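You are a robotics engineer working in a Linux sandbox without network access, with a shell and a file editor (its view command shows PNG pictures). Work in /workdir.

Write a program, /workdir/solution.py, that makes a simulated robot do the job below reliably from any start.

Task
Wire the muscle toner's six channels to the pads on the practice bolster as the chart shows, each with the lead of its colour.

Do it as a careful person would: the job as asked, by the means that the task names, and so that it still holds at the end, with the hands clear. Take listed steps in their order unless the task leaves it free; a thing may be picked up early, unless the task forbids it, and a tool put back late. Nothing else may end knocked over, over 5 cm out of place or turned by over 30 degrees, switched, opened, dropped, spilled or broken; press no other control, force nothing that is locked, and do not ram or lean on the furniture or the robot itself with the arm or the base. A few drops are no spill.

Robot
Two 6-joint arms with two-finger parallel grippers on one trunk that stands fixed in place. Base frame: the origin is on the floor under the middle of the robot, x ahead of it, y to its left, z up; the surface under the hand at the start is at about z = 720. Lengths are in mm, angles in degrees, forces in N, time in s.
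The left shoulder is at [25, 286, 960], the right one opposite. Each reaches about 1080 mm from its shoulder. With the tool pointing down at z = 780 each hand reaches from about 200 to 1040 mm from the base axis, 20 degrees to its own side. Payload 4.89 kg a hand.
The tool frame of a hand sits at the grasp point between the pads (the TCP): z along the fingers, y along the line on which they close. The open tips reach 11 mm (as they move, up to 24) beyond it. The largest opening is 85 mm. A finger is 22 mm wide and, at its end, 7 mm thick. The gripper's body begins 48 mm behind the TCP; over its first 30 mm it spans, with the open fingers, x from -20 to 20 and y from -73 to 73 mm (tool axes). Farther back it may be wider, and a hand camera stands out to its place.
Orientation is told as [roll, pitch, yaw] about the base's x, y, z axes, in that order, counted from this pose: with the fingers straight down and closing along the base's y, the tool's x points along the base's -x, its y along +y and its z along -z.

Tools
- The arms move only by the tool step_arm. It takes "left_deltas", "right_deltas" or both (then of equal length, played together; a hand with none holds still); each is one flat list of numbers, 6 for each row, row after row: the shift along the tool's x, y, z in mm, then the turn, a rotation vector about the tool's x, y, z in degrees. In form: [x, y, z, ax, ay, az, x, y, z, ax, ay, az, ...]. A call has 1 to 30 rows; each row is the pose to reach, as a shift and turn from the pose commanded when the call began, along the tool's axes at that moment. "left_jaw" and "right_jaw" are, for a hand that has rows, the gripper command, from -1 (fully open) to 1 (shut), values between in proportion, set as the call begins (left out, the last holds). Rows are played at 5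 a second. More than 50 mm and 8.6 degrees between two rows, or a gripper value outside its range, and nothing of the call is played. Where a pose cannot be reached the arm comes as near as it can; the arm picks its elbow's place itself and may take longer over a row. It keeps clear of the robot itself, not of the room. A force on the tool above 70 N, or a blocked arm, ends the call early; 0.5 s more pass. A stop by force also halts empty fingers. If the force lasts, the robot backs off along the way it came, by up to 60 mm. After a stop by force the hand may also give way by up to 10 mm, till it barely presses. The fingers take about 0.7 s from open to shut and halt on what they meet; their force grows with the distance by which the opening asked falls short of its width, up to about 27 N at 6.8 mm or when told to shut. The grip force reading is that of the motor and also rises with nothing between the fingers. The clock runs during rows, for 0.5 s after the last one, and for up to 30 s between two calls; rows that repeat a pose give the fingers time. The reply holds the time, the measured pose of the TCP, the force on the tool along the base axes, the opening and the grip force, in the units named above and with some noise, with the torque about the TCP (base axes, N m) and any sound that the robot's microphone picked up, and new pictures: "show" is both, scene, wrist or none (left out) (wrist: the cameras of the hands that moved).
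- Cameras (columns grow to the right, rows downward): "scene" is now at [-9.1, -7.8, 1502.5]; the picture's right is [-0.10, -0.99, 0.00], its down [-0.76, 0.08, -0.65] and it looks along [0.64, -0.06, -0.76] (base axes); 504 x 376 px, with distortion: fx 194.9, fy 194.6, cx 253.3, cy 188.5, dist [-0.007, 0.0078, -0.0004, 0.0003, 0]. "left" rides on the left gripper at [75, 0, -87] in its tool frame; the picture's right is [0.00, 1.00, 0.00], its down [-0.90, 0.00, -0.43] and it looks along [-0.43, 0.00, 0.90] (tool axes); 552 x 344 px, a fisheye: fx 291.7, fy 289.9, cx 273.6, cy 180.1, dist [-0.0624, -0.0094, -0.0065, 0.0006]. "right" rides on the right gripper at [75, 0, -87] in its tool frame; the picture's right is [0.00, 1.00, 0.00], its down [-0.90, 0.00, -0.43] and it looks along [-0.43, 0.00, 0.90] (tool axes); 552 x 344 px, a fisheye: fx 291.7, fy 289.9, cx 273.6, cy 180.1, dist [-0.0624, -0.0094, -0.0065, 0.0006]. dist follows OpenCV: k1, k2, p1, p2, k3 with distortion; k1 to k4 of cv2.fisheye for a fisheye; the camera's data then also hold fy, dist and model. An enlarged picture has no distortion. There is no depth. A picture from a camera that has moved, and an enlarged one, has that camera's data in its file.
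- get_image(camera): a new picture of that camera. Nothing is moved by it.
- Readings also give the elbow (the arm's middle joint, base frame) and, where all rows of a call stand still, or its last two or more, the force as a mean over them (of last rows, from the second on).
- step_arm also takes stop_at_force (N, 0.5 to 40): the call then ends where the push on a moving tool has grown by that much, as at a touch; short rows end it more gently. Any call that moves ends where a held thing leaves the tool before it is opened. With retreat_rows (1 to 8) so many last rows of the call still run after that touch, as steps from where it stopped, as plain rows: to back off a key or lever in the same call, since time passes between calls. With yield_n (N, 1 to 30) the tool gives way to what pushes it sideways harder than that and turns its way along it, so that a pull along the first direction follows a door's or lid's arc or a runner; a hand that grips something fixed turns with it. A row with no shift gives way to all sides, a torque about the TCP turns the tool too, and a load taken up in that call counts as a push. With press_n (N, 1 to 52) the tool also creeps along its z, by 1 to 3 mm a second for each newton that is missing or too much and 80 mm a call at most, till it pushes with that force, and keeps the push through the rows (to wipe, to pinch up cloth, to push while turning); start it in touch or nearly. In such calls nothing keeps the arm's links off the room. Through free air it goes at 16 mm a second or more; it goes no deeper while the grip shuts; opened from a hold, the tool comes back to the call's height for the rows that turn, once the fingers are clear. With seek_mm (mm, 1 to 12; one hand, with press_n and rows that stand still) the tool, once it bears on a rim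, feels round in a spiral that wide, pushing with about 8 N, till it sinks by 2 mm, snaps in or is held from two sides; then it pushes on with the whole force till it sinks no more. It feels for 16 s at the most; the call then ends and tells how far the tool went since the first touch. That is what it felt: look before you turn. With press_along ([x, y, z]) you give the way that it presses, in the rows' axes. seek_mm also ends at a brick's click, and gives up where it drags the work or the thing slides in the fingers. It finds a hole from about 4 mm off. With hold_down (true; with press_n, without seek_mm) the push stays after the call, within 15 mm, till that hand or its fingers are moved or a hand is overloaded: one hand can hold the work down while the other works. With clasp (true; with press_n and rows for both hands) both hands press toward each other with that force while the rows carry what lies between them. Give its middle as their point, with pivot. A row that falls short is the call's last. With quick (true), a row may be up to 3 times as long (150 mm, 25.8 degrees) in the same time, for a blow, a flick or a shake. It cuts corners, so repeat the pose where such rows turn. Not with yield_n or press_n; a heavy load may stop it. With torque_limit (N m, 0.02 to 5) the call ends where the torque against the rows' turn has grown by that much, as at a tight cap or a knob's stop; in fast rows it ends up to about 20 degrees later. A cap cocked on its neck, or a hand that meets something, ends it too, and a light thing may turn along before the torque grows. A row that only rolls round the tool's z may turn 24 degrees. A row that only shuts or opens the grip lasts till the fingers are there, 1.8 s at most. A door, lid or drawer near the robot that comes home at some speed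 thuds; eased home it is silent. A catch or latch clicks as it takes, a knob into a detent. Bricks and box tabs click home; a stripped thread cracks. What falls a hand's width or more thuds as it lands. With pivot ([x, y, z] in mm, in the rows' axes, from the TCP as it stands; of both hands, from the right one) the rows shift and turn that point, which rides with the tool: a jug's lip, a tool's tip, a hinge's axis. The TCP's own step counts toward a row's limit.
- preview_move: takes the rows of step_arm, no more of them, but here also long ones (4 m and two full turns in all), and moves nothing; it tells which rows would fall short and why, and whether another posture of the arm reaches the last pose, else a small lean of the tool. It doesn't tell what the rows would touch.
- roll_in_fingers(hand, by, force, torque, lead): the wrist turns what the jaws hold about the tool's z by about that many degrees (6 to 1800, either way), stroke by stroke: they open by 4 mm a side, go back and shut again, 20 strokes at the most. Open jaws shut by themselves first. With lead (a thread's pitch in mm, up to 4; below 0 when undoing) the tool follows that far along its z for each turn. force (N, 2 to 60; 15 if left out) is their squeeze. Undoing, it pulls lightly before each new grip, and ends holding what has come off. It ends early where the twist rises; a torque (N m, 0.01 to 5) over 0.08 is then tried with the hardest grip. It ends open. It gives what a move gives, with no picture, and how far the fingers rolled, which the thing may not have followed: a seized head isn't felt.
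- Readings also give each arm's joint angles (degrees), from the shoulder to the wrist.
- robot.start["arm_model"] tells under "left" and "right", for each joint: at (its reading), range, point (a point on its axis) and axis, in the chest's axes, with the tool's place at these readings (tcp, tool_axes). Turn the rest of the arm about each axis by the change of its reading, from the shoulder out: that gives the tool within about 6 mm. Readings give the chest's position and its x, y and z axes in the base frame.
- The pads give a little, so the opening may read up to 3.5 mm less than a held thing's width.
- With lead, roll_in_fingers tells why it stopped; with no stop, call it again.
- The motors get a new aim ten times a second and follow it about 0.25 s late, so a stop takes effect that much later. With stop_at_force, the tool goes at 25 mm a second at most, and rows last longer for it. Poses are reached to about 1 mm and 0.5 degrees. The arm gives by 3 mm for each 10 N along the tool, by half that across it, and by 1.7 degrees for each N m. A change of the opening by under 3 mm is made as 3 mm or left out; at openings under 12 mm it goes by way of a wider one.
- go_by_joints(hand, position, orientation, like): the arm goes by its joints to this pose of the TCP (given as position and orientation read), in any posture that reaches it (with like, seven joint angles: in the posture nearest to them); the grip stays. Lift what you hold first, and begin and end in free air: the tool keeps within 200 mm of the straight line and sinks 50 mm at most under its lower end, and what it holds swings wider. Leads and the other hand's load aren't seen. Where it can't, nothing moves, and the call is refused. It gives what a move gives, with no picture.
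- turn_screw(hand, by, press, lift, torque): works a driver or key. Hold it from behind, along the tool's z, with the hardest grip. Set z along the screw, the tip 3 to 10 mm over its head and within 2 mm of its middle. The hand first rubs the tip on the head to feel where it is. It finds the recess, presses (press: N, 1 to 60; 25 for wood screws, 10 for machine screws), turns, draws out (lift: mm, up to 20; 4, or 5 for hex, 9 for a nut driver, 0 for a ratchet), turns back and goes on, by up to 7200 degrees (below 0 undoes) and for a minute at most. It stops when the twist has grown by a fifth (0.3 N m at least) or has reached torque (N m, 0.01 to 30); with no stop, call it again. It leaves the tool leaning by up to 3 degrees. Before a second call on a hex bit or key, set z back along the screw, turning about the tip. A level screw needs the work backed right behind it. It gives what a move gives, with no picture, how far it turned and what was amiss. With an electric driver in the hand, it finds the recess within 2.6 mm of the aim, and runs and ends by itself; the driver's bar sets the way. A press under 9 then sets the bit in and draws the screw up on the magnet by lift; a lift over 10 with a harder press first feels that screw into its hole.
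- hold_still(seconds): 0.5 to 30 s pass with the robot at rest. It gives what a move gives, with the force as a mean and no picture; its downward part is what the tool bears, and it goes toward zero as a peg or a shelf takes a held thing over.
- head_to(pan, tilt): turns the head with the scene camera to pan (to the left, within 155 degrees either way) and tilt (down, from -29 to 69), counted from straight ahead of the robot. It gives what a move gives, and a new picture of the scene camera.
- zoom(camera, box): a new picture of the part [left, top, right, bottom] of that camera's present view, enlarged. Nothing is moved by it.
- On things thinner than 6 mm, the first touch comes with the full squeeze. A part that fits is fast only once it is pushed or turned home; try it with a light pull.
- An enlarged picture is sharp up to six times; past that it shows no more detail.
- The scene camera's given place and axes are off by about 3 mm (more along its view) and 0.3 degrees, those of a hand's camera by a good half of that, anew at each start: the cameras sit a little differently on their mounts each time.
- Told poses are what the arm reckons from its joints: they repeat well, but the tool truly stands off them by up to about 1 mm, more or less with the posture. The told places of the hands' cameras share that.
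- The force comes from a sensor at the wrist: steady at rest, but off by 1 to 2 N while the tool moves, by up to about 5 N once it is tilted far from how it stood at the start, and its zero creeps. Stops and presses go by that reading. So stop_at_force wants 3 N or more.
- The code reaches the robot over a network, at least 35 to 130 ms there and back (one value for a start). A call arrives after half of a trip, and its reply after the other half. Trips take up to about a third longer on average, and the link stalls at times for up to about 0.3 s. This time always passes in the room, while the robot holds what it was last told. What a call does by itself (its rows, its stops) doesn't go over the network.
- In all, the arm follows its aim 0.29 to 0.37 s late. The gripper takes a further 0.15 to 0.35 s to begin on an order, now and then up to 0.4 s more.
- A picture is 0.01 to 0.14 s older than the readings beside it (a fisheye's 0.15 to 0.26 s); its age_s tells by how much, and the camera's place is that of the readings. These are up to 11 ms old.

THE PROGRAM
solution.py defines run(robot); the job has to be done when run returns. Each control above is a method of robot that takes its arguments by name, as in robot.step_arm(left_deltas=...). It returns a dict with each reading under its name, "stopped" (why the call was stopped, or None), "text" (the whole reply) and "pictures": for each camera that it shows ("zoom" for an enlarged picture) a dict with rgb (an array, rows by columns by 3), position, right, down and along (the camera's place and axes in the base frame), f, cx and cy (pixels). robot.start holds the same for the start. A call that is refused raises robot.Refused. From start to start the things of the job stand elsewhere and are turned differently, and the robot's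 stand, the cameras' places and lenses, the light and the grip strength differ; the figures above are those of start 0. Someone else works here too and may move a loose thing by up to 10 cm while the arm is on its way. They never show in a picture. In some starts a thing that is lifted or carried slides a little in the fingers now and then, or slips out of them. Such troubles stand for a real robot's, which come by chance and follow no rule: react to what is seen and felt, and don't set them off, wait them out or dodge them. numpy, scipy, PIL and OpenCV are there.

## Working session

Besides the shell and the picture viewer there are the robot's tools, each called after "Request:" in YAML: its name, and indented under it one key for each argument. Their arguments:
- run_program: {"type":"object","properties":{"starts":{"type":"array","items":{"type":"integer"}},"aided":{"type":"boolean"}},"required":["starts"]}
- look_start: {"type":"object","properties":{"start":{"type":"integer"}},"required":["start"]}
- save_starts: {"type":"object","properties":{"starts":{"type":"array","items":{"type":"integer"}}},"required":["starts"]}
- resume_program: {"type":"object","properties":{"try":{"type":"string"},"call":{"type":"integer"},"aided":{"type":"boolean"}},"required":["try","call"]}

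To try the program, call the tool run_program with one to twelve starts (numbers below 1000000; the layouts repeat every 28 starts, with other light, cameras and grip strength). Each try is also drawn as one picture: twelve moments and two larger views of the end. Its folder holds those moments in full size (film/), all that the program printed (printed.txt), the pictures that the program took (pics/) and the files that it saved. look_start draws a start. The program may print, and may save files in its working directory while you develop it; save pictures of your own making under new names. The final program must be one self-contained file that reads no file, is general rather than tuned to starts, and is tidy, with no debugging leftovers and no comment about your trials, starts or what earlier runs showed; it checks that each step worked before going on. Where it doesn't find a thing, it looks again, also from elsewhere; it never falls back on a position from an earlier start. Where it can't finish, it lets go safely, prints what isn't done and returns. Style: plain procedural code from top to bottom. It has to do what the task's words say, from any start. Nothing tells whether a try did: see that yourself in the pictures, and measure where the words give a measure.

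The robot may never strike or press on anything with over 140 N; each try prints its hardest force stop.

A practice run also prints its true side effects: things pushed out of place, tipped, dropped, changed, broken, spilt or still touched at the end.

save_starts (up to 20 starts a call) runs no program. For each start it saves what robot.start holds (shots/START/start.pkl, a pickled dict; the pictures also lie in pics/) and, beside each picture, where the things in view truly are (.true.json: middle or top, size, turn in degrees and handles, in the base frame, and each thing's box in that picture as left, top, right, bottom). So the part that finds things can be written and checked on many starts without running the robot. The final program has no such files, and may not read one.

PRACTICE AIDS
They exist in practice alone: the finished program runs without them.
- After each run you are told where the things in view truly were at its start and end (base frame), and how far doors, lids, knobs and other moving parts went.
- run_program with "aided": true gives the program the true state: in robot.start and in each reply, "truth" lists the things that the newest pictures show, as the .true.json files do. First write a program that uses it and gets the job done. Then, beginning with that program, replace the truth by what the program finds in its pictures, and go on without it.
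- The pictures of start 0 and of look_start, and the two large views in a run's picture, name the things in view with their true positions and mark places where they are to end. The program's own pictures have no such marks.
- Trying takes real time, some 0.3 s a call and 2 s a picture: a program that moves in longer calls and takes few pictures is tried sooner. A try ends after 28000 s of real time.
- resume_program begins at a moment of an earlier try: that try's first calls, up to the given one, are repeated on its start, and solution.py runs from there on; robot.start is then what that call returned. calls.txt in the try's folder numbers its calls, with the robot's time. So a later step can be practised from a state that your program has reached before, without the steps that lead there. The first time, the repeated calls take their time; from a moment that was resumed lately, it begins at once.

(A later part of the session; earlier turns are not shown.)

```bash
cd /workdir && ls && ls dev dev/src && wc -l dev/src/* && cat dev/lg.sh dev/build.sh && free -m
```

```text
dev
pics
runs
shots
solution.py
start0
v
dev:
build.sh
col.py
devs.pkl
e1.py
e10.py
e11.py
e12.py
e13.py
e14.py
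e2.py
e3.py
e4.py
e5.py
e6.py
e7.py
e8.py
e9.py
e_task_v1b.py
exp.sh
exp_base.py
geo.py
kin.py
lg.sh
lib.py
lib0.py
mont.py
pushes.py
src
src_v1
src_v2
src_v3
sub.py
t_cal.py
t_chart.py
t_chart2.py
t_col.py
t_dev.py
t_fit.py
t_fit2.py
t_front.py
t_hold.py
t_hold2.py
t_mat.py
t_n.py
t_or.py
t_plug.py
t_push.py
t_reach.py
t_sw.py
t_tilt.py
t_top.py
t_v.py
tilt_rows.pkl
tv.py
x.py
x1.py
z.py

dev/src:
a_head.py
b_pic.py
c_find.py
d_arm.py
e_look.py
f_pick.py
g_plug.py
h_run.py
   83 dev/src/a_head.py
   97 dev/src/b_pic.py
  209 dev/src/c_find.py
  161 dev/src/d_arm.py
  180 dev/src/e_look.py
  196 dev/src/f_pick.py
  282 dev/src/g_plug.py
  174 dev/src/h_run.py
 1382 total
#!/bin/bash
# key lines of a try's log
for r in "$@"; do echo "== $r"; grep -v '  move\|  shift\|   push\|  plug \| fit \|locate\|likeness\| mat \|clutter\| close \| touch \| front \| hole \| seats \| lay \| refit ' /workdir/runs/$r/log.txt | sed 's/ the left tool went.*//; s/ offset.*//; s/^[0-9]*#//' | cut -c1-170; done
#!/bin/bash
cd /workdir
if [ "$1" = final ]; then cat dev/src/[a-z]_*.py | grep -v '  #D$' > solution.py; else cat dev/src/[a-z]_*.py > solution.py; fi
python -c "import ast;ast.parse(open('solution.py').read())"; wc -l solution.py
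               total        used        free      shared  buff/cache   available
Mem:            3984         283        3773          13         104        3701
Swap:              0           0           0
```

```bash
cd /workdir && cat dev/src/a_head* dev/src/b_pic* 
```

```text
"""Wire the muscle toner's six channels to the bolster's pads as the chart shows.

Lengths are in mm, angles in degrees, forces in N. A heading is an angle about the vertical from the base's x.
"""
from types import SimpleNamespace

import cv2
import numpy as np
from scipy.optimize import linear_sum_assignment
from scipy.spatial.transform import Rotation

TABLE = 720.0
UP = np.array([0.0, 0.0, 1.0])
DOWN = np.diag([-1.0, 1.0, -1.0])
HANDS = ("left", "right")
JOINTS = [0, 1, 3, 4, 5, 6]

# A plug lies along its heading: cone, barrel, pin. Its place is the middle of the barrel.
RADIUS, BARREL, TIP = 6.0, 14.0, 26.0
LEAD_LENGTH = 660.0

LEADS = {"red": (185, 61, 47), "blue": (68, 108, 170), "yellow": (215, 177, 52),
         "green": (88, 155, 84), "purple": (140, 94, 162), "orange": (215, 120, 45)}
GLARING_YELLOW = (238, 226, 122)
WOOD = (195, 152, 110)
# What else is seen: wood, grey and skin tones anywhere, the mat away from bare wood, the panel on the toner.
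BACKGROUNDS = [WOOD, (115, 82, 50), (200, 198, 192), (205, 150, 115)]
MAT_TONES = [(175, 200, 165), (95, 112, 80)]
PANEL = (50, 72, 85)

WORK_MIDDLE = np.array([780.0, 50.0, TABLE])
PARKING = {"left": ([430.0, 440.0, 980.0], -45), "right": ([400.0, -560.0, 980.0], -160)}
# The table's front and right edges in the mat's frame.
TABLE_FRONT, TABLE_RIGHT = -25.0, 595.0

HOLDING_FORCE, PUSHING_FORCE = 50.0, 45.0
# A pull that tells of a caught cord.
SNAG = 6.0
ATTEMPTS = 12

# The nearly shut fingers end this far beyond the TCP.
FINGERTIP = 24.0
FINGERS_IN_VIEW = np.array([(222, 200), (328, 200), (338, 258), (390, 264), (525, 344), (25, 344), (160, 264), (212, 258)])
# Balls (x, y, z, radius in the tool's frame) that wrap a hand.
HAND_SHAPE = np.array([(0, side * y, z, r) for side in (-1, 1) for y, z, r in ((10, 12, 11), (18, -15, 16), (42, -55, 22))]
                      + [(0, 0, -90, 45), (0, 0, -150, 45), (0, 0, -230, 60), (75, 0, -95, 32)], float)
NLEADS = 6  #D
LOG = open("log.txt", "w")  #D
CALLS = [0]  #D

job = SimpleNamespace()


class Trouble(Exception):
    """A step has not worked."""


def note(*parts):  #D
    print("%.0f#%d" % (job.now.get("time", 0), CALLS[0]), *[np.round(np.asarray(p, float), 2 if np.ndim(p) == 0 else 1).tolist() if not isinstance(p, (str, dict, type(None))) else p for p in parts], file=LOG, flush=True)  #D
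def extra():  #D
    return " | ".join(l[:110] for l in job.now["text"].split("\n") if l and not l.startswith(("left_", "right_", "chest", "head", "time", "left joints", "right joints", "stops so far")))  #D
def snapshot():  #D
    import pickle  #D
    CALLS[0] += 1  #D
    with open("state.pkl", "ab") as f:  #D
        pickle.dump((CALLS[0], {k: (v.pose if hasattr(v, "edges") else v) for k, v in vars(job).items() if k in ("toner", "bolster", "chart", "mat", "wiring", "held", "seated", "started", "snapped")}), f)  #D
def unit(heading):
    angle = np.radians(heading)
    return np.stack([np.cos(angle), np.sin(angle), np.zeros_like(angle)], -1)


def heading_of(vector):
    return np.degrees(np.arctan2(vector[1], vector[0]))


def wrap(angle):
    return (angle + 180.0) % 360.0 - 180.0


def length(vector):
    return np.linalg.norm(vector, axis=-1)


# ---------------------------------------------------------------- pictures

def camera_axes(pic):
    return np.array([pic["right"], pic["down"], pic["along"]], float)


def project(pic, points):
    """Pixels at which points of the base frame appear."""
    seen = ((points - np.asarray(pic["position"])) @ camera_axes(pic).T).astype(np.float32)
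    if pic.get("model") == "fisheye":
        k = np.float32(pic["dist"])
        off = np.maximum(np.hypot(seen[..., 0], seen[..., 1]), 1e-6)
        t = np.arctan2(off, seen[..., 2])
        q = t * t
        flat = seen[..., :2] * (t * (1 + q * (k[0] + q * (k[1] + q * (k[2] + q * k[3])))) / off)[..., None]
    else:
        flat = seen[..., :2] / np.maximum(seen[..., 2:], 1.0)
    return flat * np.float32([pic["f"], pic.get("fy", pic["f"])]) + np.float32([pic["cx"], pic["cy"]])


def on_plane(pic, pixels, point, normal):
    """Where the rays through pixels of an enlarged picture meet a plane."""
    flat = (np.asarray(pixels, float) - [pic["cx"], pic["cy"]]) / pic["f"]
    rays = flat @ camera_axes(pic)[:2] + pic["along"]
    return pic["position"] + rays * ((point - np.asarray(pic["position"])) @ normal / (rays @ normal))[..., None]


def sample(pic, image, points, outside=0.0):
    """Values of an image of the picture's size at a table (rows by columns) of points."""
    return cv2.remap(image, project(pic, points), None, cv2.INTER_LINEAR, borderValue=outside)


def grid(middle, across, down, width, height, step):
    """A table of points on a plane, to be sampled as an undistorted view of it."""
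    a = np.arange(-width / 2, width / 2 + step / 2, step)
    b = np.arange(-height / 2, height / 2 + step / 2, step)
    return middle + a[None, :, None] * np.asarray(across) + b[:, None, None] * np.asarray(down)


def pixels_per_mm(pic):
    """The picture's scale where its middle shows the table."""
    return pic["f"] * -pic["along"][2] / (pic["position"][2] - TABLE)


def brightness(pic):
    return np.log(pic["rgb"].astype(np.float32).mean(2) + 10)


def chroma(rgb):
    logs = np.log(np.asarray(rgb, np.float32) + 8)
    return logs - logs.mean(-1, keepdims=True)


def paleness(pic):
    return -1.5 * length(chroma(cv2.GaussianBlur(pic["rgb"], (0, 0), 0.7)))


def greenness(pic):
    tint = chroma(cv2.GaussianBlur(pic["rgb"], (0, 0), 0.7))
    return 2 * (tint[..., 1] - tint[..., 0])


def outline(pic, points):
    """The pixels within the outline of some points."""
    inside = np.zeros(pic["rgb"].shape[:2], np.uint8)
    points = points[(points - pic["position"]) @ pic["along"] > 20]
    if len(points):
        cv2.fillConvexPoly(inside, cv2.convexHull(project(pic, points).astype(np.int32)), 1)
    return inside > 0


def colour_masks(pic):
    """For each lead's colour, the pixels that have it; the table's wood gives the white balance."""
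    rgb = cv2.GaussianBlur(pic["rgb"], (0, 0), 0.7)
    tint, light = chroma(rgb), rgb.max(2)
    wood = (length(tint - chroma(WOOD)) < 0.14) & (light > 130)
    glare = light > 220
    if wood.mean() > 0.05:
        tint -= np.median(tint[wood], 0) - chroma(WOOD)
        glare = light > min(1.08 * np.median(light[wood]), 245)
    bare = cv2.blur(wood.astype(np.float32), (int(30 * pixels_per_mm(pic)) + 1,) * 2) > 0.45
    panel = outline(pic, to_base(job.toner.pose, grid(np.array([0, 0, 36]), (0, 1, 0), UP, 300, 90, 15)))
    misfits = {name: length(tint - chroma(colour)) * 0.7 for name, colour in LEADS.items()}
    misfits["yellow"] = np.minimum(misfits["yellow"], length(tint - chroma(GLARING_YELLOW)) + (light < 215))
    least = np.min(list(misfits.values()), 0)
    for colours, unlikely in ((BACKGROUNDS, False), (MAT_TONES, bare), ([PANEL], ~panel)):
        for colour in colours:
            least = np.minimum(least, length(tint - chroma(colour)) + unlikely)
    span = 2 * int(3.5 * pixels_per_mm(pic)) + 3
    masks = {}
    for name, colour in LEADS.items():
        own = (misfits[name] <= least) & (light > 0.3 * max(colour))
        between = cv2.morphologyEx(own.astype(np.uint8), cv2.MORPH_CLOSE, np.ones((span, span))) > 0
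        masks[name] = (own | (between & glare)).astype(np.float32)
    return masks
```

```bash
cd /workdir && cat dev/src/c_find*
```

```text
# ---------------------------------------------------------------- finding the toner and the bolster
# A device's frame has its origin on the table under the middle of its row of holes. Its coordinates are
# (inward, along the row from the first hole to the last, up); a pose is (x, y, heading of inward).

def edge(start, end, dark_side, count):
    """Points on a straight edge of a device, each with the direction toward its darker side."""
    return [np.r_[point, dark_side] for point in np.linspace(start, end, count)]


def ring(middle, radius, outward):
    """Points on a circle of a device's front; outward is 1 where the outside is darker, else -1."""
    spokes = [np.array([0, np.cos(t), np.sin(t)]) for t in np.radians(np.arange(0, 360, 45))]
    return [np.r_[middle + radius * spoke, outward * spoke] for spoke in spokes]


def toner_model():
    holes = np.array([[0, 43 * (i - 2.5), 36] for i in range(6)])
    edges = [e for hole in holes for e in ring(hole, 12, 1)]
    edges += edge((0, -125, 68), (0, 125, 68), (0, 0, -1), 12)
    edges += edge((82, -52, 92), (82, 52, 92), (1, 0, 0), 6) + edge((132, -52, 92), (132, 52, 92), (-1, 0, 0), 6)
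    edges += edge((148, -125, 92), (148, 125, 92), (1, 0, 0), 6)
    for side in (-1, 1):
        edges += edge((0, 135 * side, 24), (0, 135 * side, 60), (0, -side, 0), 4)
        edges += edge((90, 61.5 * side, 92), (124, 61.5 * side, 92), (0, -side, 0), 4)
        edges += edge((15, 138 * side, 92), (130, 138 * side, 92), (0, side, 0), 4)
    return SimpleNamespace(name="toner", holes=holes, edges=np.array(edges), look=brightness, pose=None)


def bolster_model():
    holes = np.array([[0, 46 * (i - 2.5), 55.5] for i in range(6)])
    edges = edge((-20, -130, 0), (-20, 130, 0), (0.5, 0, 0.9), 12)
    for _, u, _ in holes:
        edges += edge((0, u - 11, 41), (0, u + 11, 41), (-0.5, 0, -0.9), 3)
        edges += edge((56, u - 10, 68), (56, u + 10, 68), (1, 0, 0), 2)
        for side in (-1, 1):
            edges += edge((0, u + 18 * side, 46), (0, u + 18 * side, 62), (0, side, 0), 2)
            edges += edge((12, u + 18 * side, 68), (42, u + 18 * side, 68), (0, side, 0), 2)
    for side in (-1, 1):
        edges += edge((-18, 143 * side, 12), (-6, 143 * side, 36), (0, -side, 0), 4)
    return SimpleNamespace(name="bolster", holes=holes, edges=np.array(edges), look=brightness, pose=None)


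def on_chart(across, height):
    """A point of the chart's board, which leans back by 30 degrees."""
    return np.array([0.5 * height, across, 0.866 * height])


def chart_model():
    rows = 215.0 - 36 * np.arange(6)
    edges = edge(on_chart(-190, 0), on_chart(190, 0), on_chart(0, -1), 10)
    for row in rows:
        for side in (-1, 1):
            edges += edge(on_chart(-70, row + 3.5 * side), on_chart(70, row + 3.5 * side), on_chart(0, -side), 3)
            edges += edge(on_chart(-112, row + 8 * side), on_chart(112, row + 8 * side), on_chart(0, -side), 2)
            edges += edge(on_chart(127 * side, row - 3), on_chart(127 * side, row + 3), on_chart(-side, 0), 2)
    return SimpleNamespace(name="chart", rows=rows, edges=np.array(edges), look=paleness, pose=None)


def mat_model():
    """The mat marks the table: the origin is the middle of its front edge."""
    edges = edge((0, -300, 0), (0, 300, 0), (-1, 0, 0), 16) + edge((390, 200, 0), (390, 300, 0), (1, 0, 0), 3)
    edges += edge((10, 310, 0), (380, 310, 0), (0, 1, 0), 12) + edge((10, -310, 0), (120, -310, 0), (0, -1, 0), 5)
    return SimpleNamespace(name="mat", edges=np.array(edges), pose=None)


def to_base(pose, points):
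    """Base coordinates of a device's points, for one pose or a column of them."""
    pose, points = np.asarray(pose, float), np.asarray(points, float)
    origin = pose * [1, 1, 0] + TABLE * UP
    return (origin + points[..., :1] * unit(pose[..., 2]) + points[..., 1:2] * unit(pose[..., 2] - 90)
            + points[..., 2:] * UP)


def edge_scores(pic, image, device, poses, gap):
    """How much of the device's light and dark edges the picture shows, for each of the poses."""
    pixel = length(to_base(poses.mean(0), np.zeros(3)) - pic["position"]) / pic["f"]
    known = np.isfinite(image).astype(np.float32)
    blur = max(0.6, 0.6 * gap / pixel)
    smooth = cv2.GaussianBlur(np.nan_to_num(image), (0, 0), blur) / (cv2.GaussianBlur(known, (0, 0), blur) + 1e-6)
    smooth[known == 0] = np.nan
    points, shift = device.edges[:, :3], device.edges[:, 3:] * gap
    scores = []
    for some in np.array_split(poses[:, None], len(poses) // 2000 + 1):
        light, dark = (sample(pic, smooth, to_base(some, points + s * shift), np.nan) for s in (-1, 1))
        contrast = np.tanh(2 * (light - dark))
        scores.append(np.nansum(contrast, 1) / (np.isfinite(contrast).sum(1) + 0.2 * len(points)))
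    return np.concatenate(scores)


def poses_around(pose, spans, steps):
    ticks = [np.arange(-(span // step), span // step + 1) * step for span, step in zip(spans, steps)]
    return np.stack(np.meshgrid(*ticks), -1).reshape(-1, 3) + pose


def fit_device(pic, image, device, guess, spans, step):
    """The best pose of a device within spans (x, y, heading) of a guess, and its score."""
    poses = poses_around(guess, spans, (step, step, 0.6 * step))
    order = np.argsort(-edge_scores(pic, image, device, poses, 0.8 * step))
    seeds = []
    for pose in poses[order[:300]]:
        if len(seeds) < 6 and all(length(pose - seed) > 3 * step for seed in seeds):
            seeds.append(pose)
    fits = []
    for pose in seeds:
        for fine in (step / 2, step / 4, step / 8, step / 16):
            poses = poses_around(pose, (3 * fine, 3 * fine, 1.5 * fine), (fine, fine, fine / 2))
            poses = np.clip(poses, np.subtract(guess, spans), np.add(guess, spans))
            scores = edge_scores(pic, image, device, poses, max(1.5, 1.2 * fine))
            pose = poses[scores.argmax()]
        fits.append((scores.max(), pose))
    score, pose = max(fits, key=lambda fit: fit[0])
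    return pose, score


# ---------------------------------------------------------------- finding plugs

def plug_pattern(heading, view, step):
    """A plug's outline as seen along view, drawn on the level plane of its axis: + inside, - round it."""
    half = int(40 / step)
    around = np.radians(np.arange(0, 360, 20))[:, None]
    circle = np.cos(around) * unit(heading + 90) + np.sin(around) * UP

    def draw(*parts):
        mask = np.zeros((2 * half + 1, 2 * half + 1), np.uint8)
        for part in parts:
            points = np.vstack([at * unit(heading) + radius * circle for at, radius in part])
            flat = (points[:, :2] - points[:, 2:] * view[:2] / view[2]) / step + half
            cv2.fillConvexPoly(mask, cv2.convexHull(np.round(flat * 16).astype(np.int32)), 1, shift=4)
        return mask.astype(np.float32)

    r = RADIUS - step / 2
    body = draw([(BARREL - step / 2, r), (-BARREL, r)], [(-BARREL, r - 1.5), (-TIP, r - 3.3)])
    rim = draw([(BARREL + 4, r + 3), (-TIP, r + 3)]) * (1 - np.maximum(body, draw([(0, 3), (-TIP - 6, 3)])))
    ahead = draw([(BARREL + 2, r), (TIP, r)]) * (1 - draw([(0, r), (BARREL + 2, r)]))
    return body / body.sum() - rim / rim.sum() - 0.4 * ahead / ahead.sum()


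def find_plugs(pic, mask, middle, size, step, height=TABLE + RADIUS):
    """Plugs of the mask's colour that lie within a square of the table, best first."""
    points = grid(np.r_[middle[:2], height], (1, 0, 0), (0, 1, 0), size + 80, size + 80, step)
    top = sample(pic, mask, points)
    half = int(40 / step)
    thick = cv2.blur(top, (int(9 / step), int(9 / step)))[half:-half, half:-half] > 0.55
    found = []
    for x, y, w, h, _ in cv2.connectedComponentsWithStats(cv2.dilate(thick.astype(np.uint8), None, iterations=2))[2][1:]:
        crop = top[y:y + h + 2 * half, x:x + w + 2 * half]
        view = points[y + half + h // 2, x + half + w // 2] - pic["position"]
        headings = np.arange(-180.0, 180.0, 4.0)
        scores = np.array([cv2.matchTemplate(crop, plug_pattern(a, view, step), cv2.TM_CCORR) for a in headings])
        best = scores.max(0)
        for row, column in np.argwhere((best == cv2.dilate(best, np.ones((7, 7)))) & (best > 0.4)):
            found.append(SimpleNamespace(place=points[y + half + row, x + half + column].copy(),
                                         heading=headings[scores[:, row, column].argmax()], score=best[row, column]))
    plugs = []
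    for plug in sorted(found, key=lambda plug: -plug.score):
        if all(abs((plug.place - other.place) @ unit(other.heading)) > 30
               or abs((plug.place - other.place) @ unit(other.heading + 90)) > 9 for other in plugs):
            plugs.append(plug)
    return plugs


def find_cord(pic, masks, colour, middle, size):
    """Straight stretches of a lead's cord within a square of the table that have room for a finger on either side."""
    points = grid(np.r_[middle[:2], TABLE + RADIUS], (1, 0, 0), (0, 1, 0), size, size, 1.5)
    own, every = (sample(pic, mask, points) for mask in (masks[colour], sum(masks.values())))
    window, headings, scores = grid(np.zeros(3), (1, 0, 0), (0, 1, 0), 48, 48, 1.5), np.arange(0.0, 180.0, 10.0), []
    for heading in headings:
        near, aside = abs(window @ unit(heading)) < 16, abs(window @ unit(heading + 90))
        line, prints = np.float32(near & (aside < 1.6)), np.float32(near & (aside > 6) & (aside < 14))
        scores.append(cv2.filter2D(own, -1, line / line.sum()) - 4 * cv2.filter2D(every, -1, prints / prints.sum()))
    best, fitting = np.max(scores, 0), headings[np.argmax(scores, 0)]
    return [SimpleNamespace(colour=colour, place=points[row, column].copy(), heading=fitting[row, column])
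            for row, column in np.argwhere((best == cv2.dilate(best, np.ones((15, 15)))) & (best > 0.5))]


# ---------------------------------------------------------------- reading the chart

def letter_shape(pic, pose, middle, down):
    """The dark letter round a point of a device, cut out and scaled to a square; None if there is none."""
    patch = sample(pic, brightness(pic), to_base(pose, grid(middle, (0, 1, 0), down, 42, 46, 0.5)))
    low, high = np.percentile(patch, [5, 75])
    ink = np.clip((high - patch) / max(high - low, 0.1), 0, 1)
    _, labels, stats, centres = cv2.connectedComponentsWithStats((ink > 0.45).astype(np.uint8))
    near = [i for i in range(1, len(stats)) if stats[i, 4] > 150 and length(centres[i] - (42, 46)) < 20]
    if not near:
        return None
    x, y, w, h, _ = stats[max(near, key=lambda i: stats[i, 4])]
    shape = cv2.GaussianBlur(cv2.resize(ink[y:y + h, x:x + w], (24, 24)), (0, 0), 1.2).ravel()
    return (shape - shape.mean()) / length(shape - shape.mean())


def read_chart(chart_pic, chart, pad_pic, bolster):
    """For each colour the number of its socket and of its pad (from 0), or None if the reading is unsure."""
    masks = colour_masks(chart_pic)
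    bars = to_base(chart.pose, np.array([np.linspace(on_chart(-120, row), on_chart(120, row), 40) for row in chart.rows]))
    tints = np.array([sample(chart_pic, masks[colour], bars).mean(1) for colour in LEADS])
    wanted = [letter_shape(chart_pic, chart.pose, on_chart(152, row + 3.5), on_chart(0, -1)) for row in chart.rows]
    printed = [letter_shape(pad_pic, bolster.pose, hole + (27, 0, 13), (-1, 0, 0)) for hole in bolster.holes]
    if any(shape is None for shape in wanted + printed):
        return None
    likeness = np.array(wanted) @ np.array(printed).T
    sockets = linear_sum_assignment(-tints)[1]
    pads = linear_sum_assignment(-likeness)[1]
    note('likeness', 10 * likeness[range(6), pads], 10 * tints[range(6), sockets])  #D
    if tints[range(6), sockets].min() < 0.3 or likeness[range(6), pads].min() < 0.6:
        return None
    return {colour: (socket, pads[socket]) for colour, socket in zip(LEADS, sockets)}
```

```bash
cd /workdir && cat dev/src/d_arm* dev/src/e_look*
```

```text
# ---------------------------------------------------------------- moving the arms
# A stance is a position of the TCP with the tool's axes (the columns of a matrix), both in the base frame.

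def call(tool, **arguments):
    reply = getattr(job.robot, tool)(**arguments)
    if "left_position" in reply:
        job.now = reply
    job.snapped = job.snapped or "snap" in "".join(line for line in reply["text"].splitlines() if line.startswith("heard"))
    snapshot()  #D
    return reply


def stance_of(hand):
    turn = Rotation.from_euler("xyz", job.now[hand + "_orientation"], degrees=True)
    return np.array(job.now[hand + "_position"], float), turn.as_matrix() @ DOWN


def force_on(hand):
    return np.array(job.now[hand + "_wrist_force"], float)


def opening(hand):
    return job.now[hand + "_gripper_width"]


def tool_axes(heading, lean=(0, 0, 0)):
    """Axes of a hand that stands upright across a plug of this heading and is then leant by a rotation vector."""
    turn = Rotation.from_rotvec(lean, degrees=True) * Rotation.from_euler("z", heading, degrees=True)
    return turn.as_matrix() @ DOWN


def lean_and_heading(axes):
    side = np.cross(-UP, axes[:, 2])
    lean = side / max(length(side), 1e-9) * np.degrees(np.arctan2(length(side), -axes[2, 2]))
    upright = Rotation.from_rotvec(-lean, degrees=True).as_matrix() @ axes
    return np.r_[lean, heading_of(-upright[:, 0])]


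def arm_model(hand):
    start = job.robot.start
    model, chest, turn = start["arm_model"][hand], np.array(start["chest position"]), np.array(start["chest axes"])
    at, limits, point, axis = (np.array(model[key], float)[JOINTS] for key in ("at", "range", "point", "axis"))
    return SimpleNamespace(at=at, limits=limits, point=point @ turn + chest, axis=axis @ turn / length(axis)[:, None],
                           tcp=np.array(model["tcp"]) @ turn + chest, axes=(np.array(model["tool_axes"]) @ turn).T)


def solve_arm(hand, position, axes):
    """Joint angles for a stance, or None where it is out of reach."""
    arm = job.arms[hand]
    angles = arm.at.copy()
    for _ in range(40):
        turns = Rotation.from_rotvec(arm.axis * (angles - arm.at)[:, None], degrees=True).as_matrix()
        turn, shift, points, hinges = np.eye(3), np.zeros(3), [], []
        for point, axis, own in zip(arm.point, arm.axis, turns):
            points.append(turn @ point + shift)
            hinges.append(turn @ axis)
            shift, turn = shift + turn @ (point - own @ point), turn @ own
        tcp, tool = turn @ arm.tcp + shift, turn @ arm.axes
        error = np.r_[position - tcp, 200 * np.cross(tool[:, 2], axes[:, 2])]
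        if length(error) < 0.5:
            angles[5] = wrap(angles[5] + Rotation.from_matrix(axes @ tool.T).as_rotvec(degrees=True) @ hinges[5])
            return angles
        slope = np.hstack([np.cross(hinges, tcp - np.array(points)), 200 * np.array(hinges)])[:5]
        change = np.degrees(np.linalg.solve(slope @ slope.T + 100 * np.eye(5), slope @ error))
        angles[:5] = np.clip(angles[:5] + change * min(1, 20 / abs(change).max()), *arm.limits[:5].T)
    return None


def reaches(hand, position, axes, bend=22):
    """Whether the arm gets to a stance with its elbow still bent."""
    angles = solve_arm(hand, position, axes)
    return angles is not None and angles[2] > bend


def wrist_turn(hand, position, axes):
    """The axes nearest to these that the last joint's stops allow, and the turn of the hand's heading to them."""
    angles = solve_arm(hand, position, axes)
    if angles is None:
        raise Trouble(f"the {hand} hand cannot reach a place")
    arm, now = job.arms[hand], job.now[hand + "_joint angles"][6]
    wanted = angles[5] + np.array([-360, 0, 360])
    allowed = np.clip(wanted, *(arm.limits[5] + [3, -3]))
    best = np.argmin(abs(allowed - now) + abs(allowed - wanted) * (6 if job.held[hand] else 20))
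    sense = np.sign(arm.axis[5, 2])
    roll = Rotation.from_euler("z", sense * (wanted - allowed)[best], degrees=True).as_matrix()
    return axes @ roll, sense * (allowed[best] - now)


def course(hand, position, axes):
    """Start and end (position, lean, heading) of a straight move, turning the way that the last joint allows."""
    here, now = stance_of(hand)
    axes, turn = wrist_turn(hand, position, axes)
    start, end = np.r_[here, lean_and_heading(now)], np.r_[position, lean_and_heading(axes)]
    end[6] = start[6] + turn + wrap(end[6] - start[6] - turn)
    return start, end


def jaw_order(width):
    return 1 - 2 * width / 85


def move(goals, step=45.0, rest=1, jaws=None, gently=False, **options):
    """Take hands (a dict of stances) straight to their goals together; False if something stopped them."""
    courses = {hand: course(hand, *goal) for hand, goal in goals.items()}
    count = max(max(length((b - a)[:3]) / step, length((b - a)[3:]) / 8, 1) for a, b in courses.values())
    shares = np.linspace(0, 1, int(np.ceil(count * (1.6 if gently else 1))) + 1)[1:]
    if gently:
        shares = (1 - np.cos(np.pi * shares)) / 2
    orders = {hand + "_jaw": jaw_order(width) for hand, width in (jaws or {}).items()}
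    for part in np.array_split(shares, (len(shares) - 1) // 27 + 1):
        for hand, (start, end) in courses.items():
            here, now = stance_of(hand)
            ways = start + (end - start) * np.r_[part, [1.0] * rest * int(part[-1] == 1)][:, None]
            turns = Rotation.from_matrix([now.T @ tool_axes(way[6], way[3:6]) for way in ways]).as_rotvec(degrees=True)
            orders[hand + "_deltas"] = np.hstack([(ways[:, :3] - here) @ now, turns]).ravel().tolist()
        call("step_arm", **orders, **options)
        if job.now["stopped"]:
            break
    for hand, goal in goals.items():  #D
        note("  move", hand, goal[0].round(), "off", stance_of(hand)[0] - goal[0], np.round(job.now[hand + "_orientation"]), "F", force_on(hand), "w", opening(hand), "j7", job.now[hand + "_joint angles"][6], extra())  #D
    return not job.now["stopped"]


def travel(goals, **options):
    """Move through free air, and make sure that the hands got there."""
    free = move(goals, **options)
    if not free or any(length(stance_of(hand)[0] - goal[0]) > 15 for hand, goal in goals.items()):
        raise Trouble("a hand was held up on its way")


def shift(hand, by, rows=1, rest=1, **options):
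    """Shift the pose that a hand was last told, and with it any push that it exerts; False if a force stopped it."""
    row = np.r_[np.asarray(by, float) @ stance_of(hand)[1], 0, 0, 0]
    shares = np.r_[np.arange(1, rows + 1) / rows, [1.0] * rest]
    call("step_arm", **{hand + "_deltas": (shares[:, None] * row).ravel().tolist()}, **options)
    note("  shift", hand, by, "at", stance_of(hand)[0], "F", force_on(hand), "w", opening(hand), extra())  #D
    return not job.now["stopped"]


def set_jaws(hand, width):
    shift(hand, np.zeros(3), rest=3, **{hand + "_jaw": jaw_order(width)})


def picture(camera):
    return call("get_image", camera=camera)["pictures"][camera]


def enlarged(camera, view, points):
    """An enlarged picture of the part of a camera's present view that holds these points."""
    pixels = project(view, np.asarray(points, float))
    size = np.array(view["rgb"].shape[1::-1], float)
    shape = size / size[0] if camera == "scene" else np.ones(2)
    half = np.minimum((np.ptp(pixels, axis=0) / shape).max() * shape, size) / 2
    middle = np.clip((pixels.min(0) + pixels.max(0)) / 2, half, size - half)
    return call("zoom", camera=camera, box=np.r_[middle - half, middle + half].tolist())["pictures"]["zoom"]


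def box_round(middle, half):
    return middle + half * np.array([[1, 0, 0], [-1, 0, 0], [0, 1, 0], [0, -1, 0]])


# ---------------------------------------------------------------- looking round

def park(*hands):
    """Take empty hands up and out of the head camera's view of the table."""
    for hand in hands:
        position, axes = stance_of(hand)
        if position[2] < TABLE + 130:
            shift(hand, -100 * axes[:, 2], rows=3, rest=0)
    goals = {hand: (np.array(PARKING[hand][0]), tool_axes(PARKING[hand][1])) for hand in hands}
    goals = {hand: goal for hand, goal in goals.items() if length(goal[0] - stance_of(hand)[0]) > 10}
    if goals:
        travel(goals, rest=0)


def locate(device, view, whole):
    """Find a device anywhere in the picture of the whole table, then closely; returns the close picture."""
    rough, _ = fit_device(whole, device.look(whole), device, np.r_[WORK_MIDDLE[:2], 0], (420, 550, 90), 11)
    middle = to_base(rough, device.edges[:, :3].mean(0))
    close = enlarged("scene", view, box_round(middle, 230 if device is job.chart else 190))
    device.pose, score = fit_device(close, device.look(close), device, rough, (70, 70, 12), 5)
    note("locate", device.name, rough, device.pose, score)  #D
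    if score < 0.25:
        raise Trouble(f"the {device.name} is not in sight")
    return close


def survey():
    """Find the toner, the bolster, the chart and the mat, and read which lead goes where."""
    for pan, tilt in ((0, 50), (15, 42), (-15, 42)):
        view = call("head_to", pan=pan, tilt=tilt)["pictures"]["scene"]
        whole = enlarged("scene", view, np.vstack([box_round(WORK_MIDDLE + z * UP, 520) for z in (0, 100)]))
        try:
            locate(job.toner, view, whole)
            pads = locate(job.bolster, view, whole)
            job.wiring = job.wiring or read_chart(locate(job.chart, view, whole), job.chart, pads, job.bolster)
        except Trouble:
            continue
        guess = np.r_[to_base(job.bolster.pose, (-160, -135, 0))[:2], job.bolster.pose[2]]
        job.mat.pose, score = fit_device(whole, greenness(whole), job.mat, guess, (150, 150, 20), 8)
        note("mat", job.mat.pose, score, job.wiring)  #D
        if job.wiring and score > 0.12:
            return
    raise Trouble("the toner, the bolster, the chart and the mat could not all be made out")


def to_device(device, points):
    away = points - to_base(device.pose, np.zeros(3))
    return np.stack([away @ unit(device.pose[2]), away @ unit(device.pose[2] - 90), away[..., 2]], -1)


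def room_round(points):
    """Distance from each point to the nearest of the toner, the bolster and the chart's board."""
    def from_box(local, low, high):
        return length(np.maximum(np.maximum(low - local, local - high), 0))

    board = to_device(job.chart, points) @ np.array([[0.866, 0, -0.5], on_chart(1, 0), on_chart(0, 1)]).T
    bolster = to_device(job.bolster, points)
    return np.min([from_box(to_device(job.toner, points), (0, -139, 0), (149, 139, 92)),
                   from_box(bolster, (-16, -157, 0), (72, 157, 42)), from_box(bolster, (0, -133, 0), (56, 133, 69)),
                   from_box(board, (-3, -210, 0), (3, 210, 300))], 0)


def room_to_edge(points):
    """How far each point lies inside the table's front and right edges."""
    local = to_device(job.mat, points)
    return np.minimum(local[..., 0] - TABLE_FRONT, TABLE_RIGHT - local[..., 1])


def hole_of(device, colour):
    return device.holes[job.wiring[colour][device is job.bolster]]


def seat(device, colour, back=0.0, up=0.0):
    """The place of a lead's plug when it is home in a device, or that far before and above it."""
    return to_base(device.pose, hole_of(device, colour) + (-BARREL - back, 0, up))


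def seated_in(colour):
    return [device for device in (job.toner, job.bolster) if (colour, device.name) in job.seated]


def lead_masks(pic):
    """The colour masks without what is no lead: the room, the chart's print, things behind the toner, broad patches."""
    def patch(device, middle, down, width, height):
        return outline(pic, to_base(device.pose, grid(np.asarray(middle), (0, 1, 0), down, width, height, 20)))

    masks = colour_masks(pic)
    other = (~patch(job.mat, (400, -20, 0), (1, 0, 0), 1400, 1000) | patch(job.toner, (300, -265, 50), (1, 0, 0), 800, 600)
             | patch(job.chart, on_chart(0, 125), on_chart(0, 1), 360, 220))
    broad = np.ones((int(22 * pixels_per_mm(pic)),) * 2)
    for mask in masks.values():
        mask[other | (cv2.dilate(cv2.morphologyEx(mask, cv2.MORPH_OPEN, broad), broad) > 0)] = 0
    return masks


def loose_plugs(pic, masks, colour, middle, size, step):
    """A lead's plugs that lie on the table, best first."""
    plugs = []
    for plug in find_plugs(pic, masks[colour], middle, size, step):
        sight = np.asarray(pic["position"]) - plug.place
        line = plug.place + np.arange(0, 300, 4)[:, None] * sight / sight[2]
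        seated = any(length(line - seat(device, colour)).min() < 22 for device in seated_in(colour))
        if plug.score > 0.5 and not seated and room_round(line).min() > 0 and room_to_edge(plug.place) > -10:
            plug.colour = colour
            plugs.append(plug)
    return plugs


def table_picture():
    """One large picture of the work, put together from enlarged parts of the head camera's view."""
    view = picture("scene")
    parts = [((300, 60, 0), 700), ((110, -260, 0), 250), ((110, 90, 0), 250), ((120, 440, 0), 240), ((480, 450, 0), 290)]
    tiles = [enlarged("scene", view, box_round(to_base(job.mat.pose, middle), half)) for middle, half in parts]
    pic = {key: tiles[0][key] for key in ("position", "right", "down", "along")}
    scale = 1100 / tiles[0]["f"]
    height, width = (scale * np.array(tiles[0]["rgb"].shape[:2])).astype(int)
    pic.update(f=1100.0, cx=scale * tiles[0]["cx"], cy=scale * tiles[0]["cy"], rgb=np.zeros((height, width, 3), np.uint8))
    for tile in tiles:
        ratio = pic["f"] / tile["f"]
        warp = np.array([[ratio, 0, pic["cx"] - ratio * tile["cx"]], [0, ratio, pic["cy"] - ratio * tile["cy"]]])
        part = cv2.warpAffine(tile["rgb"], warp, (width, height), borderMode=cv2.BORDER_REPLICATE)
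        inside = cv2.warpAffine(np.ones(tile["rgb"].shape[:2], np.uint8), warp, (width, height), flags=cv2.INTER_NEAREST) > 0
        gain = 1.0 if tile is tiles[0] else np.median(pic["rgb"][inside][::9] / (part[inside][::9] + 0.01), 0)
        pic["rgb"][inside] = np.clip(part[inside] * gain, 0, 255)
    return pic


def fit_again(pic, device, hidden, reach=110):
    """Find a device near its last place in a picture, of which some pixels are hidden; False if it is not there."""
    image = device.look(pic)
    image[hidden > 0] = np.nan
    pose, score = fit_device(pic, image, device, device.pose, (reach, reach, 12), 5)
    note("fit", device.name, pose, "by", pose - device.pose, "score", score)  #D
    if score > 0.15:
        device.pose = pose
    return score > 0.15


def seat_shows(device, colour):
    """How much of a plug's barrel is seen at its seat."""
    barrel = grid(seat(device, colour, 2), unit(device.pose[2]), unit(device.pose[2] + 90), 20, 8, 1.0)
    return sample(job.view, job.masks[colour], barrel).mean()


def look_over_table():
    """Bring the places of the devices, the leads and the loose plugs up to date."""
    job.view = pic = table_picture()
    leads = cv2.dilate(sum(lead_masks(pic).values()), None)
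    if not all([fit_again(pic, device, leads) for device in (job.toner, job.bolster, job.chart)]):
        survey()
        job.view = pic = table_picture()
    job.masks = lead_masks(pic)
    note("seats", [10 * seat_shows(getattr(job, name), colour) for colour, name in job.seated])  #D
    job.seated = {(colour, name) for colour, name in job.seated if seat_shows(getattr(job, name), colour) > 0.1}
    middle = to_base(job.mat.pose, (300, 60, 0))
    job.plugs = [plug for colour in LEADS
                 for plug in loose_plugs(pic, job.masks, colour, middle, 1300, 1.2)[:2 - len(seated_in(colour))]]
    keep_view()  #D


def keep_view():  #D
    import pickle  #D
    im = job.view["rgb"][:, :, ::-1]  #D
    with open("view_%03d.pkl" % CALLS[0], "wb") as f:  #D
        pickle.dump((dict(job.view, rgb=cv2.imencode(".png", im)[1]), [d.pose for d in (job.toner, job.bolster, job.chart, job.mat)], job.wiring, job.seated, [vars(p) for p in job.plugs]), f)  #D
def clear_spot(near, colour, tether=LEAD_LENGTH - 80):
    """A spot near a point where the left hand can take a plug that lies clear of other leads, devices and edges."""
    heading = job.mat.pose[2]
    points = grid(to_base(job.mat.pose, (130, 100, 0)), unit(heading - 90), unit(heading), 1000, 300, 2.0)
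    others = sample(job.view, sum(mask for name, mask in job.masks.items() if name != colour), points)
    room = 2.0 * cv2.distanceTransform((cv2.blur(others, (3, 3)) < 0.3).astype(np.uint8), cv2.DIST_L2, 5)
    worth = (np.minimum(room, 55) + 2 * np.minimum(room_round(points), 85) + 2 * np.minimum(room_to_edge(points), 75)
             - length((points - near)[..., :2]) / 4
             - 2 * np.maximum(length((points - job.arms["left"].point[0])[..., :2]) - 840, 0))
    worth -= 300 * (to_device(job.bolster, points)[..., :2] * (1, -1) > (-30, -220)).all(-1)
    for device in seated_in(colour):
        worth -= 3 * np.maximum(length(points - seat(device, colour)) - tether, 0)
    return points.reshape(-1, 3)[worth.argmax()]
```

```bash
cd /workdir && cat dev/src/f_pick*
```

```text
# ---------------------------------------------------------------- picking up and carrying plugs

def grasp_stance(plug, along=-5.0):
    """The stance in which the fingertips stand on the table on either side of a plug, leant away from a near device."""
    tips = plug.place + along * unit(plug.heading) - RADIUS * UP
    leant = [tool_axes(plug.heading, lean * unit(plug.heading)) for lean in (0, 15, -15)]
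    return max(((tips - FINGERTIP * axes[:, 2], axes) for axes in leant), key=lambda stance: min(hand_room(*stance), 0))


def hand_room(position, axes):
    return (room_round(position + HAND_SHAPE[:, :3] @ axes.T) - HAND_SHAPE[:, 3]).min()


def can_take(hand, plug):
    position, axes = grasp_stance(plug)
    return reaches(hand, position, axes, 15) and reaches(hand, position + 70 * UP, axes, 10) and hand_room(position, axes) > 0


def clutter(pic, masks, plug, along=-5.0):
    """The share of the table under the two fingers that is taken up by cords."""
    leads = sum(masks.values())
    middle = plug.place + along * unit(plug.heading) - 3 * UP
    prints = [grid(middle + side * 13 * unit(plug.heading + 90), unit(plug.heading), unit(plug.heading + 90), 24, 7, 1.0)
              for side in (-1, 1)]
    return sample(pic, leads, np.vstack(prints)).mean()


def look_from_above(hand, thing):
    """Bring the hand over a plug or a stretch of cord; returns its camera's picture and the leads' masks in that."""
    over, axes = grasp_stance(thing, 15)
    over = over + 65 * UP
    if length((stance_of(hand)[0] - over)[:2]) > 80 and reaches(hand, over + 50 * UP, axes, 5):
        travel({hand: (over + 50 * UP, axes)}, rest=0, jaws={hand: 21})
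    travel({hand: (over, axes)}, rest=2, jaws={hand: 21})
    pic = picture(hand)
    return pic, lead_masks(pic)


def look_closely(hand, plug):
    """Find a plug again with the hand's camera; also tells where along it to grip."""
    for _ in range(4):
        pic, masks = look_from_above(hand, plug)
        plugs = loose_plugs(pic, masks, plug.colour, plug.place, 300, 0.7)
        note("close", plug.colour, *[np.r_[p.place[:2], p.heading, p.score * 10] for p in plugs])  #D
        if not plugs:
            break
        seen = max(plugs, key=lambda other: other.score - length(other.place - plug.place) / 120)
        if length(seen.place - plug.place) < 35 and abs(wrap(seen.heading - plug.heading)) < 30:
            note("clutter", [100 * clutter(pic, masks, seen, along) for along in (-11, -8, -5, -2, 1)])  #D
            return seen, min((-5, -2, -8, 1, -11), key=lambda along: clutter(pic, masks, seen, along) + abs(along + 5) / 400)
        plug = seen
        if not can_take(hand, plug):
            break
    raise Trouble(f"the {plug.colour} plug is not where it was")


def search(colour):
    """Look for a plug that the head's camera has missed, with the left hand's camera from several places."""
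    for spot in ((110, -120), (110, 180), (330, 150), (250, 430)):
        position, axes = to_base(job.mat.pose, (*spot, 240)), tool_axes(job.mat.pose[2])
        if reaches("left", position, axes) and hand_room(position, axes) > 30:
            travel({"left": (position, axes)}, rest=2)
            pic = picture("left")
            plugs = loose_plugs(pic, lead_masks(pic), colour, position, 500, 1.0)
            note("SEARCH", colour, *[np.r_[p.place[:2], p.heading, p.score * 10] for p in plugs])  #D
            if plugs:
                return plugs[0]
    return None


def pinch(hand, thing, along, thickness):
    """Take a plug or a cord as deep between the fingers as the table and the cords on it allow."""
    low, axes = grasp_stance(thing, along)
    touch = min(3.5 + 2 * job.failures[thing.colour], 9)
    travel({hand: (low + 20 * UP, axes)}, step=25)
    move({hand: (low + 5.5 * UP, axes)}, step=5, rest=0, stop_at_force=touch)
    set_jaws(hand, 16)
    shift(hand, (low[2] - 6 - stance_of(hand)[0][2]) * UP, rows=4, rest=0, stop_at_force=touch)
    raised = stance_of(hand)[0][2] - low[2]
    shift(hand, 1.5 * UP, rest=0)
    set_jaws(hand, 0)
    position, axes = stance_of(hand)
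    lying = thing.place + max(np.clip(raised, -2, 2), raised - 2) * UP
    offset = axes.T @ (lying - position) * (1, 0, 1)
    note("PICK", hand, thing.colour, "along", along, "raised", raised, "width", opening(hand), "offset", offset)  #D
    if opening(hand) < thickness:
        raise Trouble(f"the {thing.colour} lead did not come between the fingers")
    job.held[hand] = SimpleNamespace(colour=thing.colour, heading=thing.heading, offset=offset, thickness=thickness)
    carry(hand, (position + 30 * UP, axes), step=15, rest=0, stop_at_force=SNAG)


def pick(hand, plug):
    """Take a plug by its barrel; False if the grip has caught a cord as well."""
    pinch(hand, *look_closely(hand, plug), 10)
    return opening(hand) < 13.5


def carry(hand, stance, step=35.0, **options):
    """Move a hand that holds a lead, and make sure that it still holds it; if it is stopped, go back a little."""
    start = stance_of(hand)[0]
    free = move({hand: stance}, step=step, **options)
    if not free:
        back = start - stance_of(hand)[0]
        shift(hand, back * 20 / max(length(back), 20), rows=2, rest=3)
    check_grip(hand)
    if not free or length(stance_of(hand)[0] - stance[0]) > 15:
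        raise Trouble(f"the {hand} hand was held up on its way")


def check_grip(hand):
    grip = job.held[hand]
    if opening(hand) < 0.8 * grip.thickness:
        job.held[hand] = None
        raise Trouble(f"the {grip.colour} lead has slipped out of the fingers")


def plug_place(hand):
    position, axes = stance_of(hand)
    return position + axes @ job.held[hand].offset


def holding(hand, place, heading, toward=None):
    """The stance that puts the held plug at a place, the fingers leant toward a heading as far as the reach demands."""
    if toward is None:
        toward = heading_of(place - job.arms[hand].point[0])
    for lean in range(0, 81, 5):
        axes = tool_axes(heading, lean * unit(toward - 90))
        if reaches(hand, place - axes @ job.held[hand].offset, axes):
            return place - axes @ job.held[hand].offset, axes
    raise Trouble(f"the {hand} hand cannot reach a place")


def put_down(hand, spot, heading):
    """Lay the held plug on the table at a spot and leave it there."""
    here = plug_place(hand)
    height = 45 + 90 * (room_round(np.linspace(here, spot + 45 * UP, 30)).min() < 60)
    if here[2] < TABLE + height - 20:
        shift(hand, (TABLE + height - here[2]) * UP, rows=5, rest=0, stop_at_force=SNAG)
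    carry(hand, holding(hand, spot + height * UP, heading), rest=0, stop_at_force=SNAG)
    carry(hand, holding(hand, spot + 22 * UP, heading))
    shift(hand, -20 * UP, rows=4, rest=0, stop_at_force=3.5)
    let_go(hand)


def let_go(hand):
    set_jaws(hand, 24)
    job.held[hand] = None
    shift(hand, -85 * stance_of(hand)[1][:, 2], rows=4, rest=0)


def lay_out(colour):
    """Draw the held lead up clear of the others, and trail it down along the front of the devices, toward the toner."""
    heading, here = job.toner.pose[2] + 90, plug_place("left") * (1, 1, 0) + TABLE * UP
    socket = seat(job.toner, colour, 70)
    far = to_device(job.bolster, socket - (LEAD_LENGTH + 30) * unit(heading))[1]
    spot = clear_spot(to_base(job.bolster.pose, (-80, min(far, 370), 0)), colour)
    note("lay", colour, "spot", to_device(job.bolster, spot))  #D
    carry("left", holding("left", here + 0.5 * LEAD_LENGTH * UP, job.held["left"].heading), step=30, rest=0)
    carry("left", holding("left", here + (LEAD_LENGTH + 10) * UP, heading), step=30, rest=0)
    along = unit(heading_of(socket - spot))
    carry("left", holding("left", spot + 50 * along + (LEAD_LENGTH - 10) * UP, heading), gently=True)
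    carry("left", holding("left", spot + 60 * along + (LEAD_LENGTH - 42) * UP, heading), step=1.5, rest=0)
    carry("left", holding("left", spot + 200 * along + (LEAD_LENGTH - 100) * UP, heading), step=15, rest=0)
    carry("left", holding("left", socket + 90 * UP, heading), step=30, rest=0)


def draw_out(colour, plug):
    """Pinch a lead's cord near an end whose plug cannot be taken or seen, and lift that end over to a clear spot."""
    anchors = [seat(device, colour) for device in seated_in(colour)]
    holds = [hold for hold in find_cord(job.view, job.masks, colour, to_base(job.mat.pose, (300, 60, 0)), 1300)
             if can_take("left", hold) and room_round(hold.place) > 45 and room_to_edge(hold.place) > 10
             and (plug is None or length(hold.place - plug.place) < 220)]
    if not holds:
        raise Trouble(f"the {colour} lead is not seen where it can be taken")
    holds.sort(key=lambda hold: abs(length(hold.place - plug.place) - 80) if plug
               else -sum(length(hold.place - anchor) for anchor in anchors))
    aim = holds[job.failures[colour] // 2 % min(len(holds), 3)]
    holds = [hold for hold in find_cord(*look_from_above("left", aim), colour, aim.place, 150)
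             if abs(np.cos(np.radians(hold.heading - aim.heading))) > 0.75 and can_take("left", hold)]
    if not holds:
        raise Trouble(f"the {colour} cord is not where it was")
    hold = min(holds, key=lambda hold: length(hold.place - aim.place))
    hold.heading = aim.heading + wrap(2 * (hold.heading - aim.heading)) / 2
    pinch("left", hold, 0, 0.8)
    end = min(length(hold.place - plug.place) + 20, 200) if plug else 200
    tether = max([LEAD_LENGTH - 150 - 1.5 * end] + [length(hold.place - anchor) for anchor in anchors])
    spot = clear_spot(to_base(job.bolster.pose, (-80, 230, 0)), colour, tether)
    ways = unit(heading_of(seat(job.toner, colour) - spot) + np.array([0, 30, -30, 60, -60, 90, -90]))
    trail = max(spot + 0.7 * end * ways, key=lambda place: min(room_round(place), room_to_edge(place) + 30, 50))
    note("DRAWOUT", colour, "end", end, "tether", tether, "hold", to_device(job.bolster, hold.place), "spot", to_device(job.bolster, spot))  #D
    aloft = max(end + 30, 120) * UP
    for place in (hold.place + 40 * ways[0] + aloft, spot + 0.2 * (trail - spot) + aloft, trail + 55 * UP):
        carry("left", holding("left", place, hold.heading), rest=0, stop_at_force=SNAG - 2)
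    let_go("left")
```

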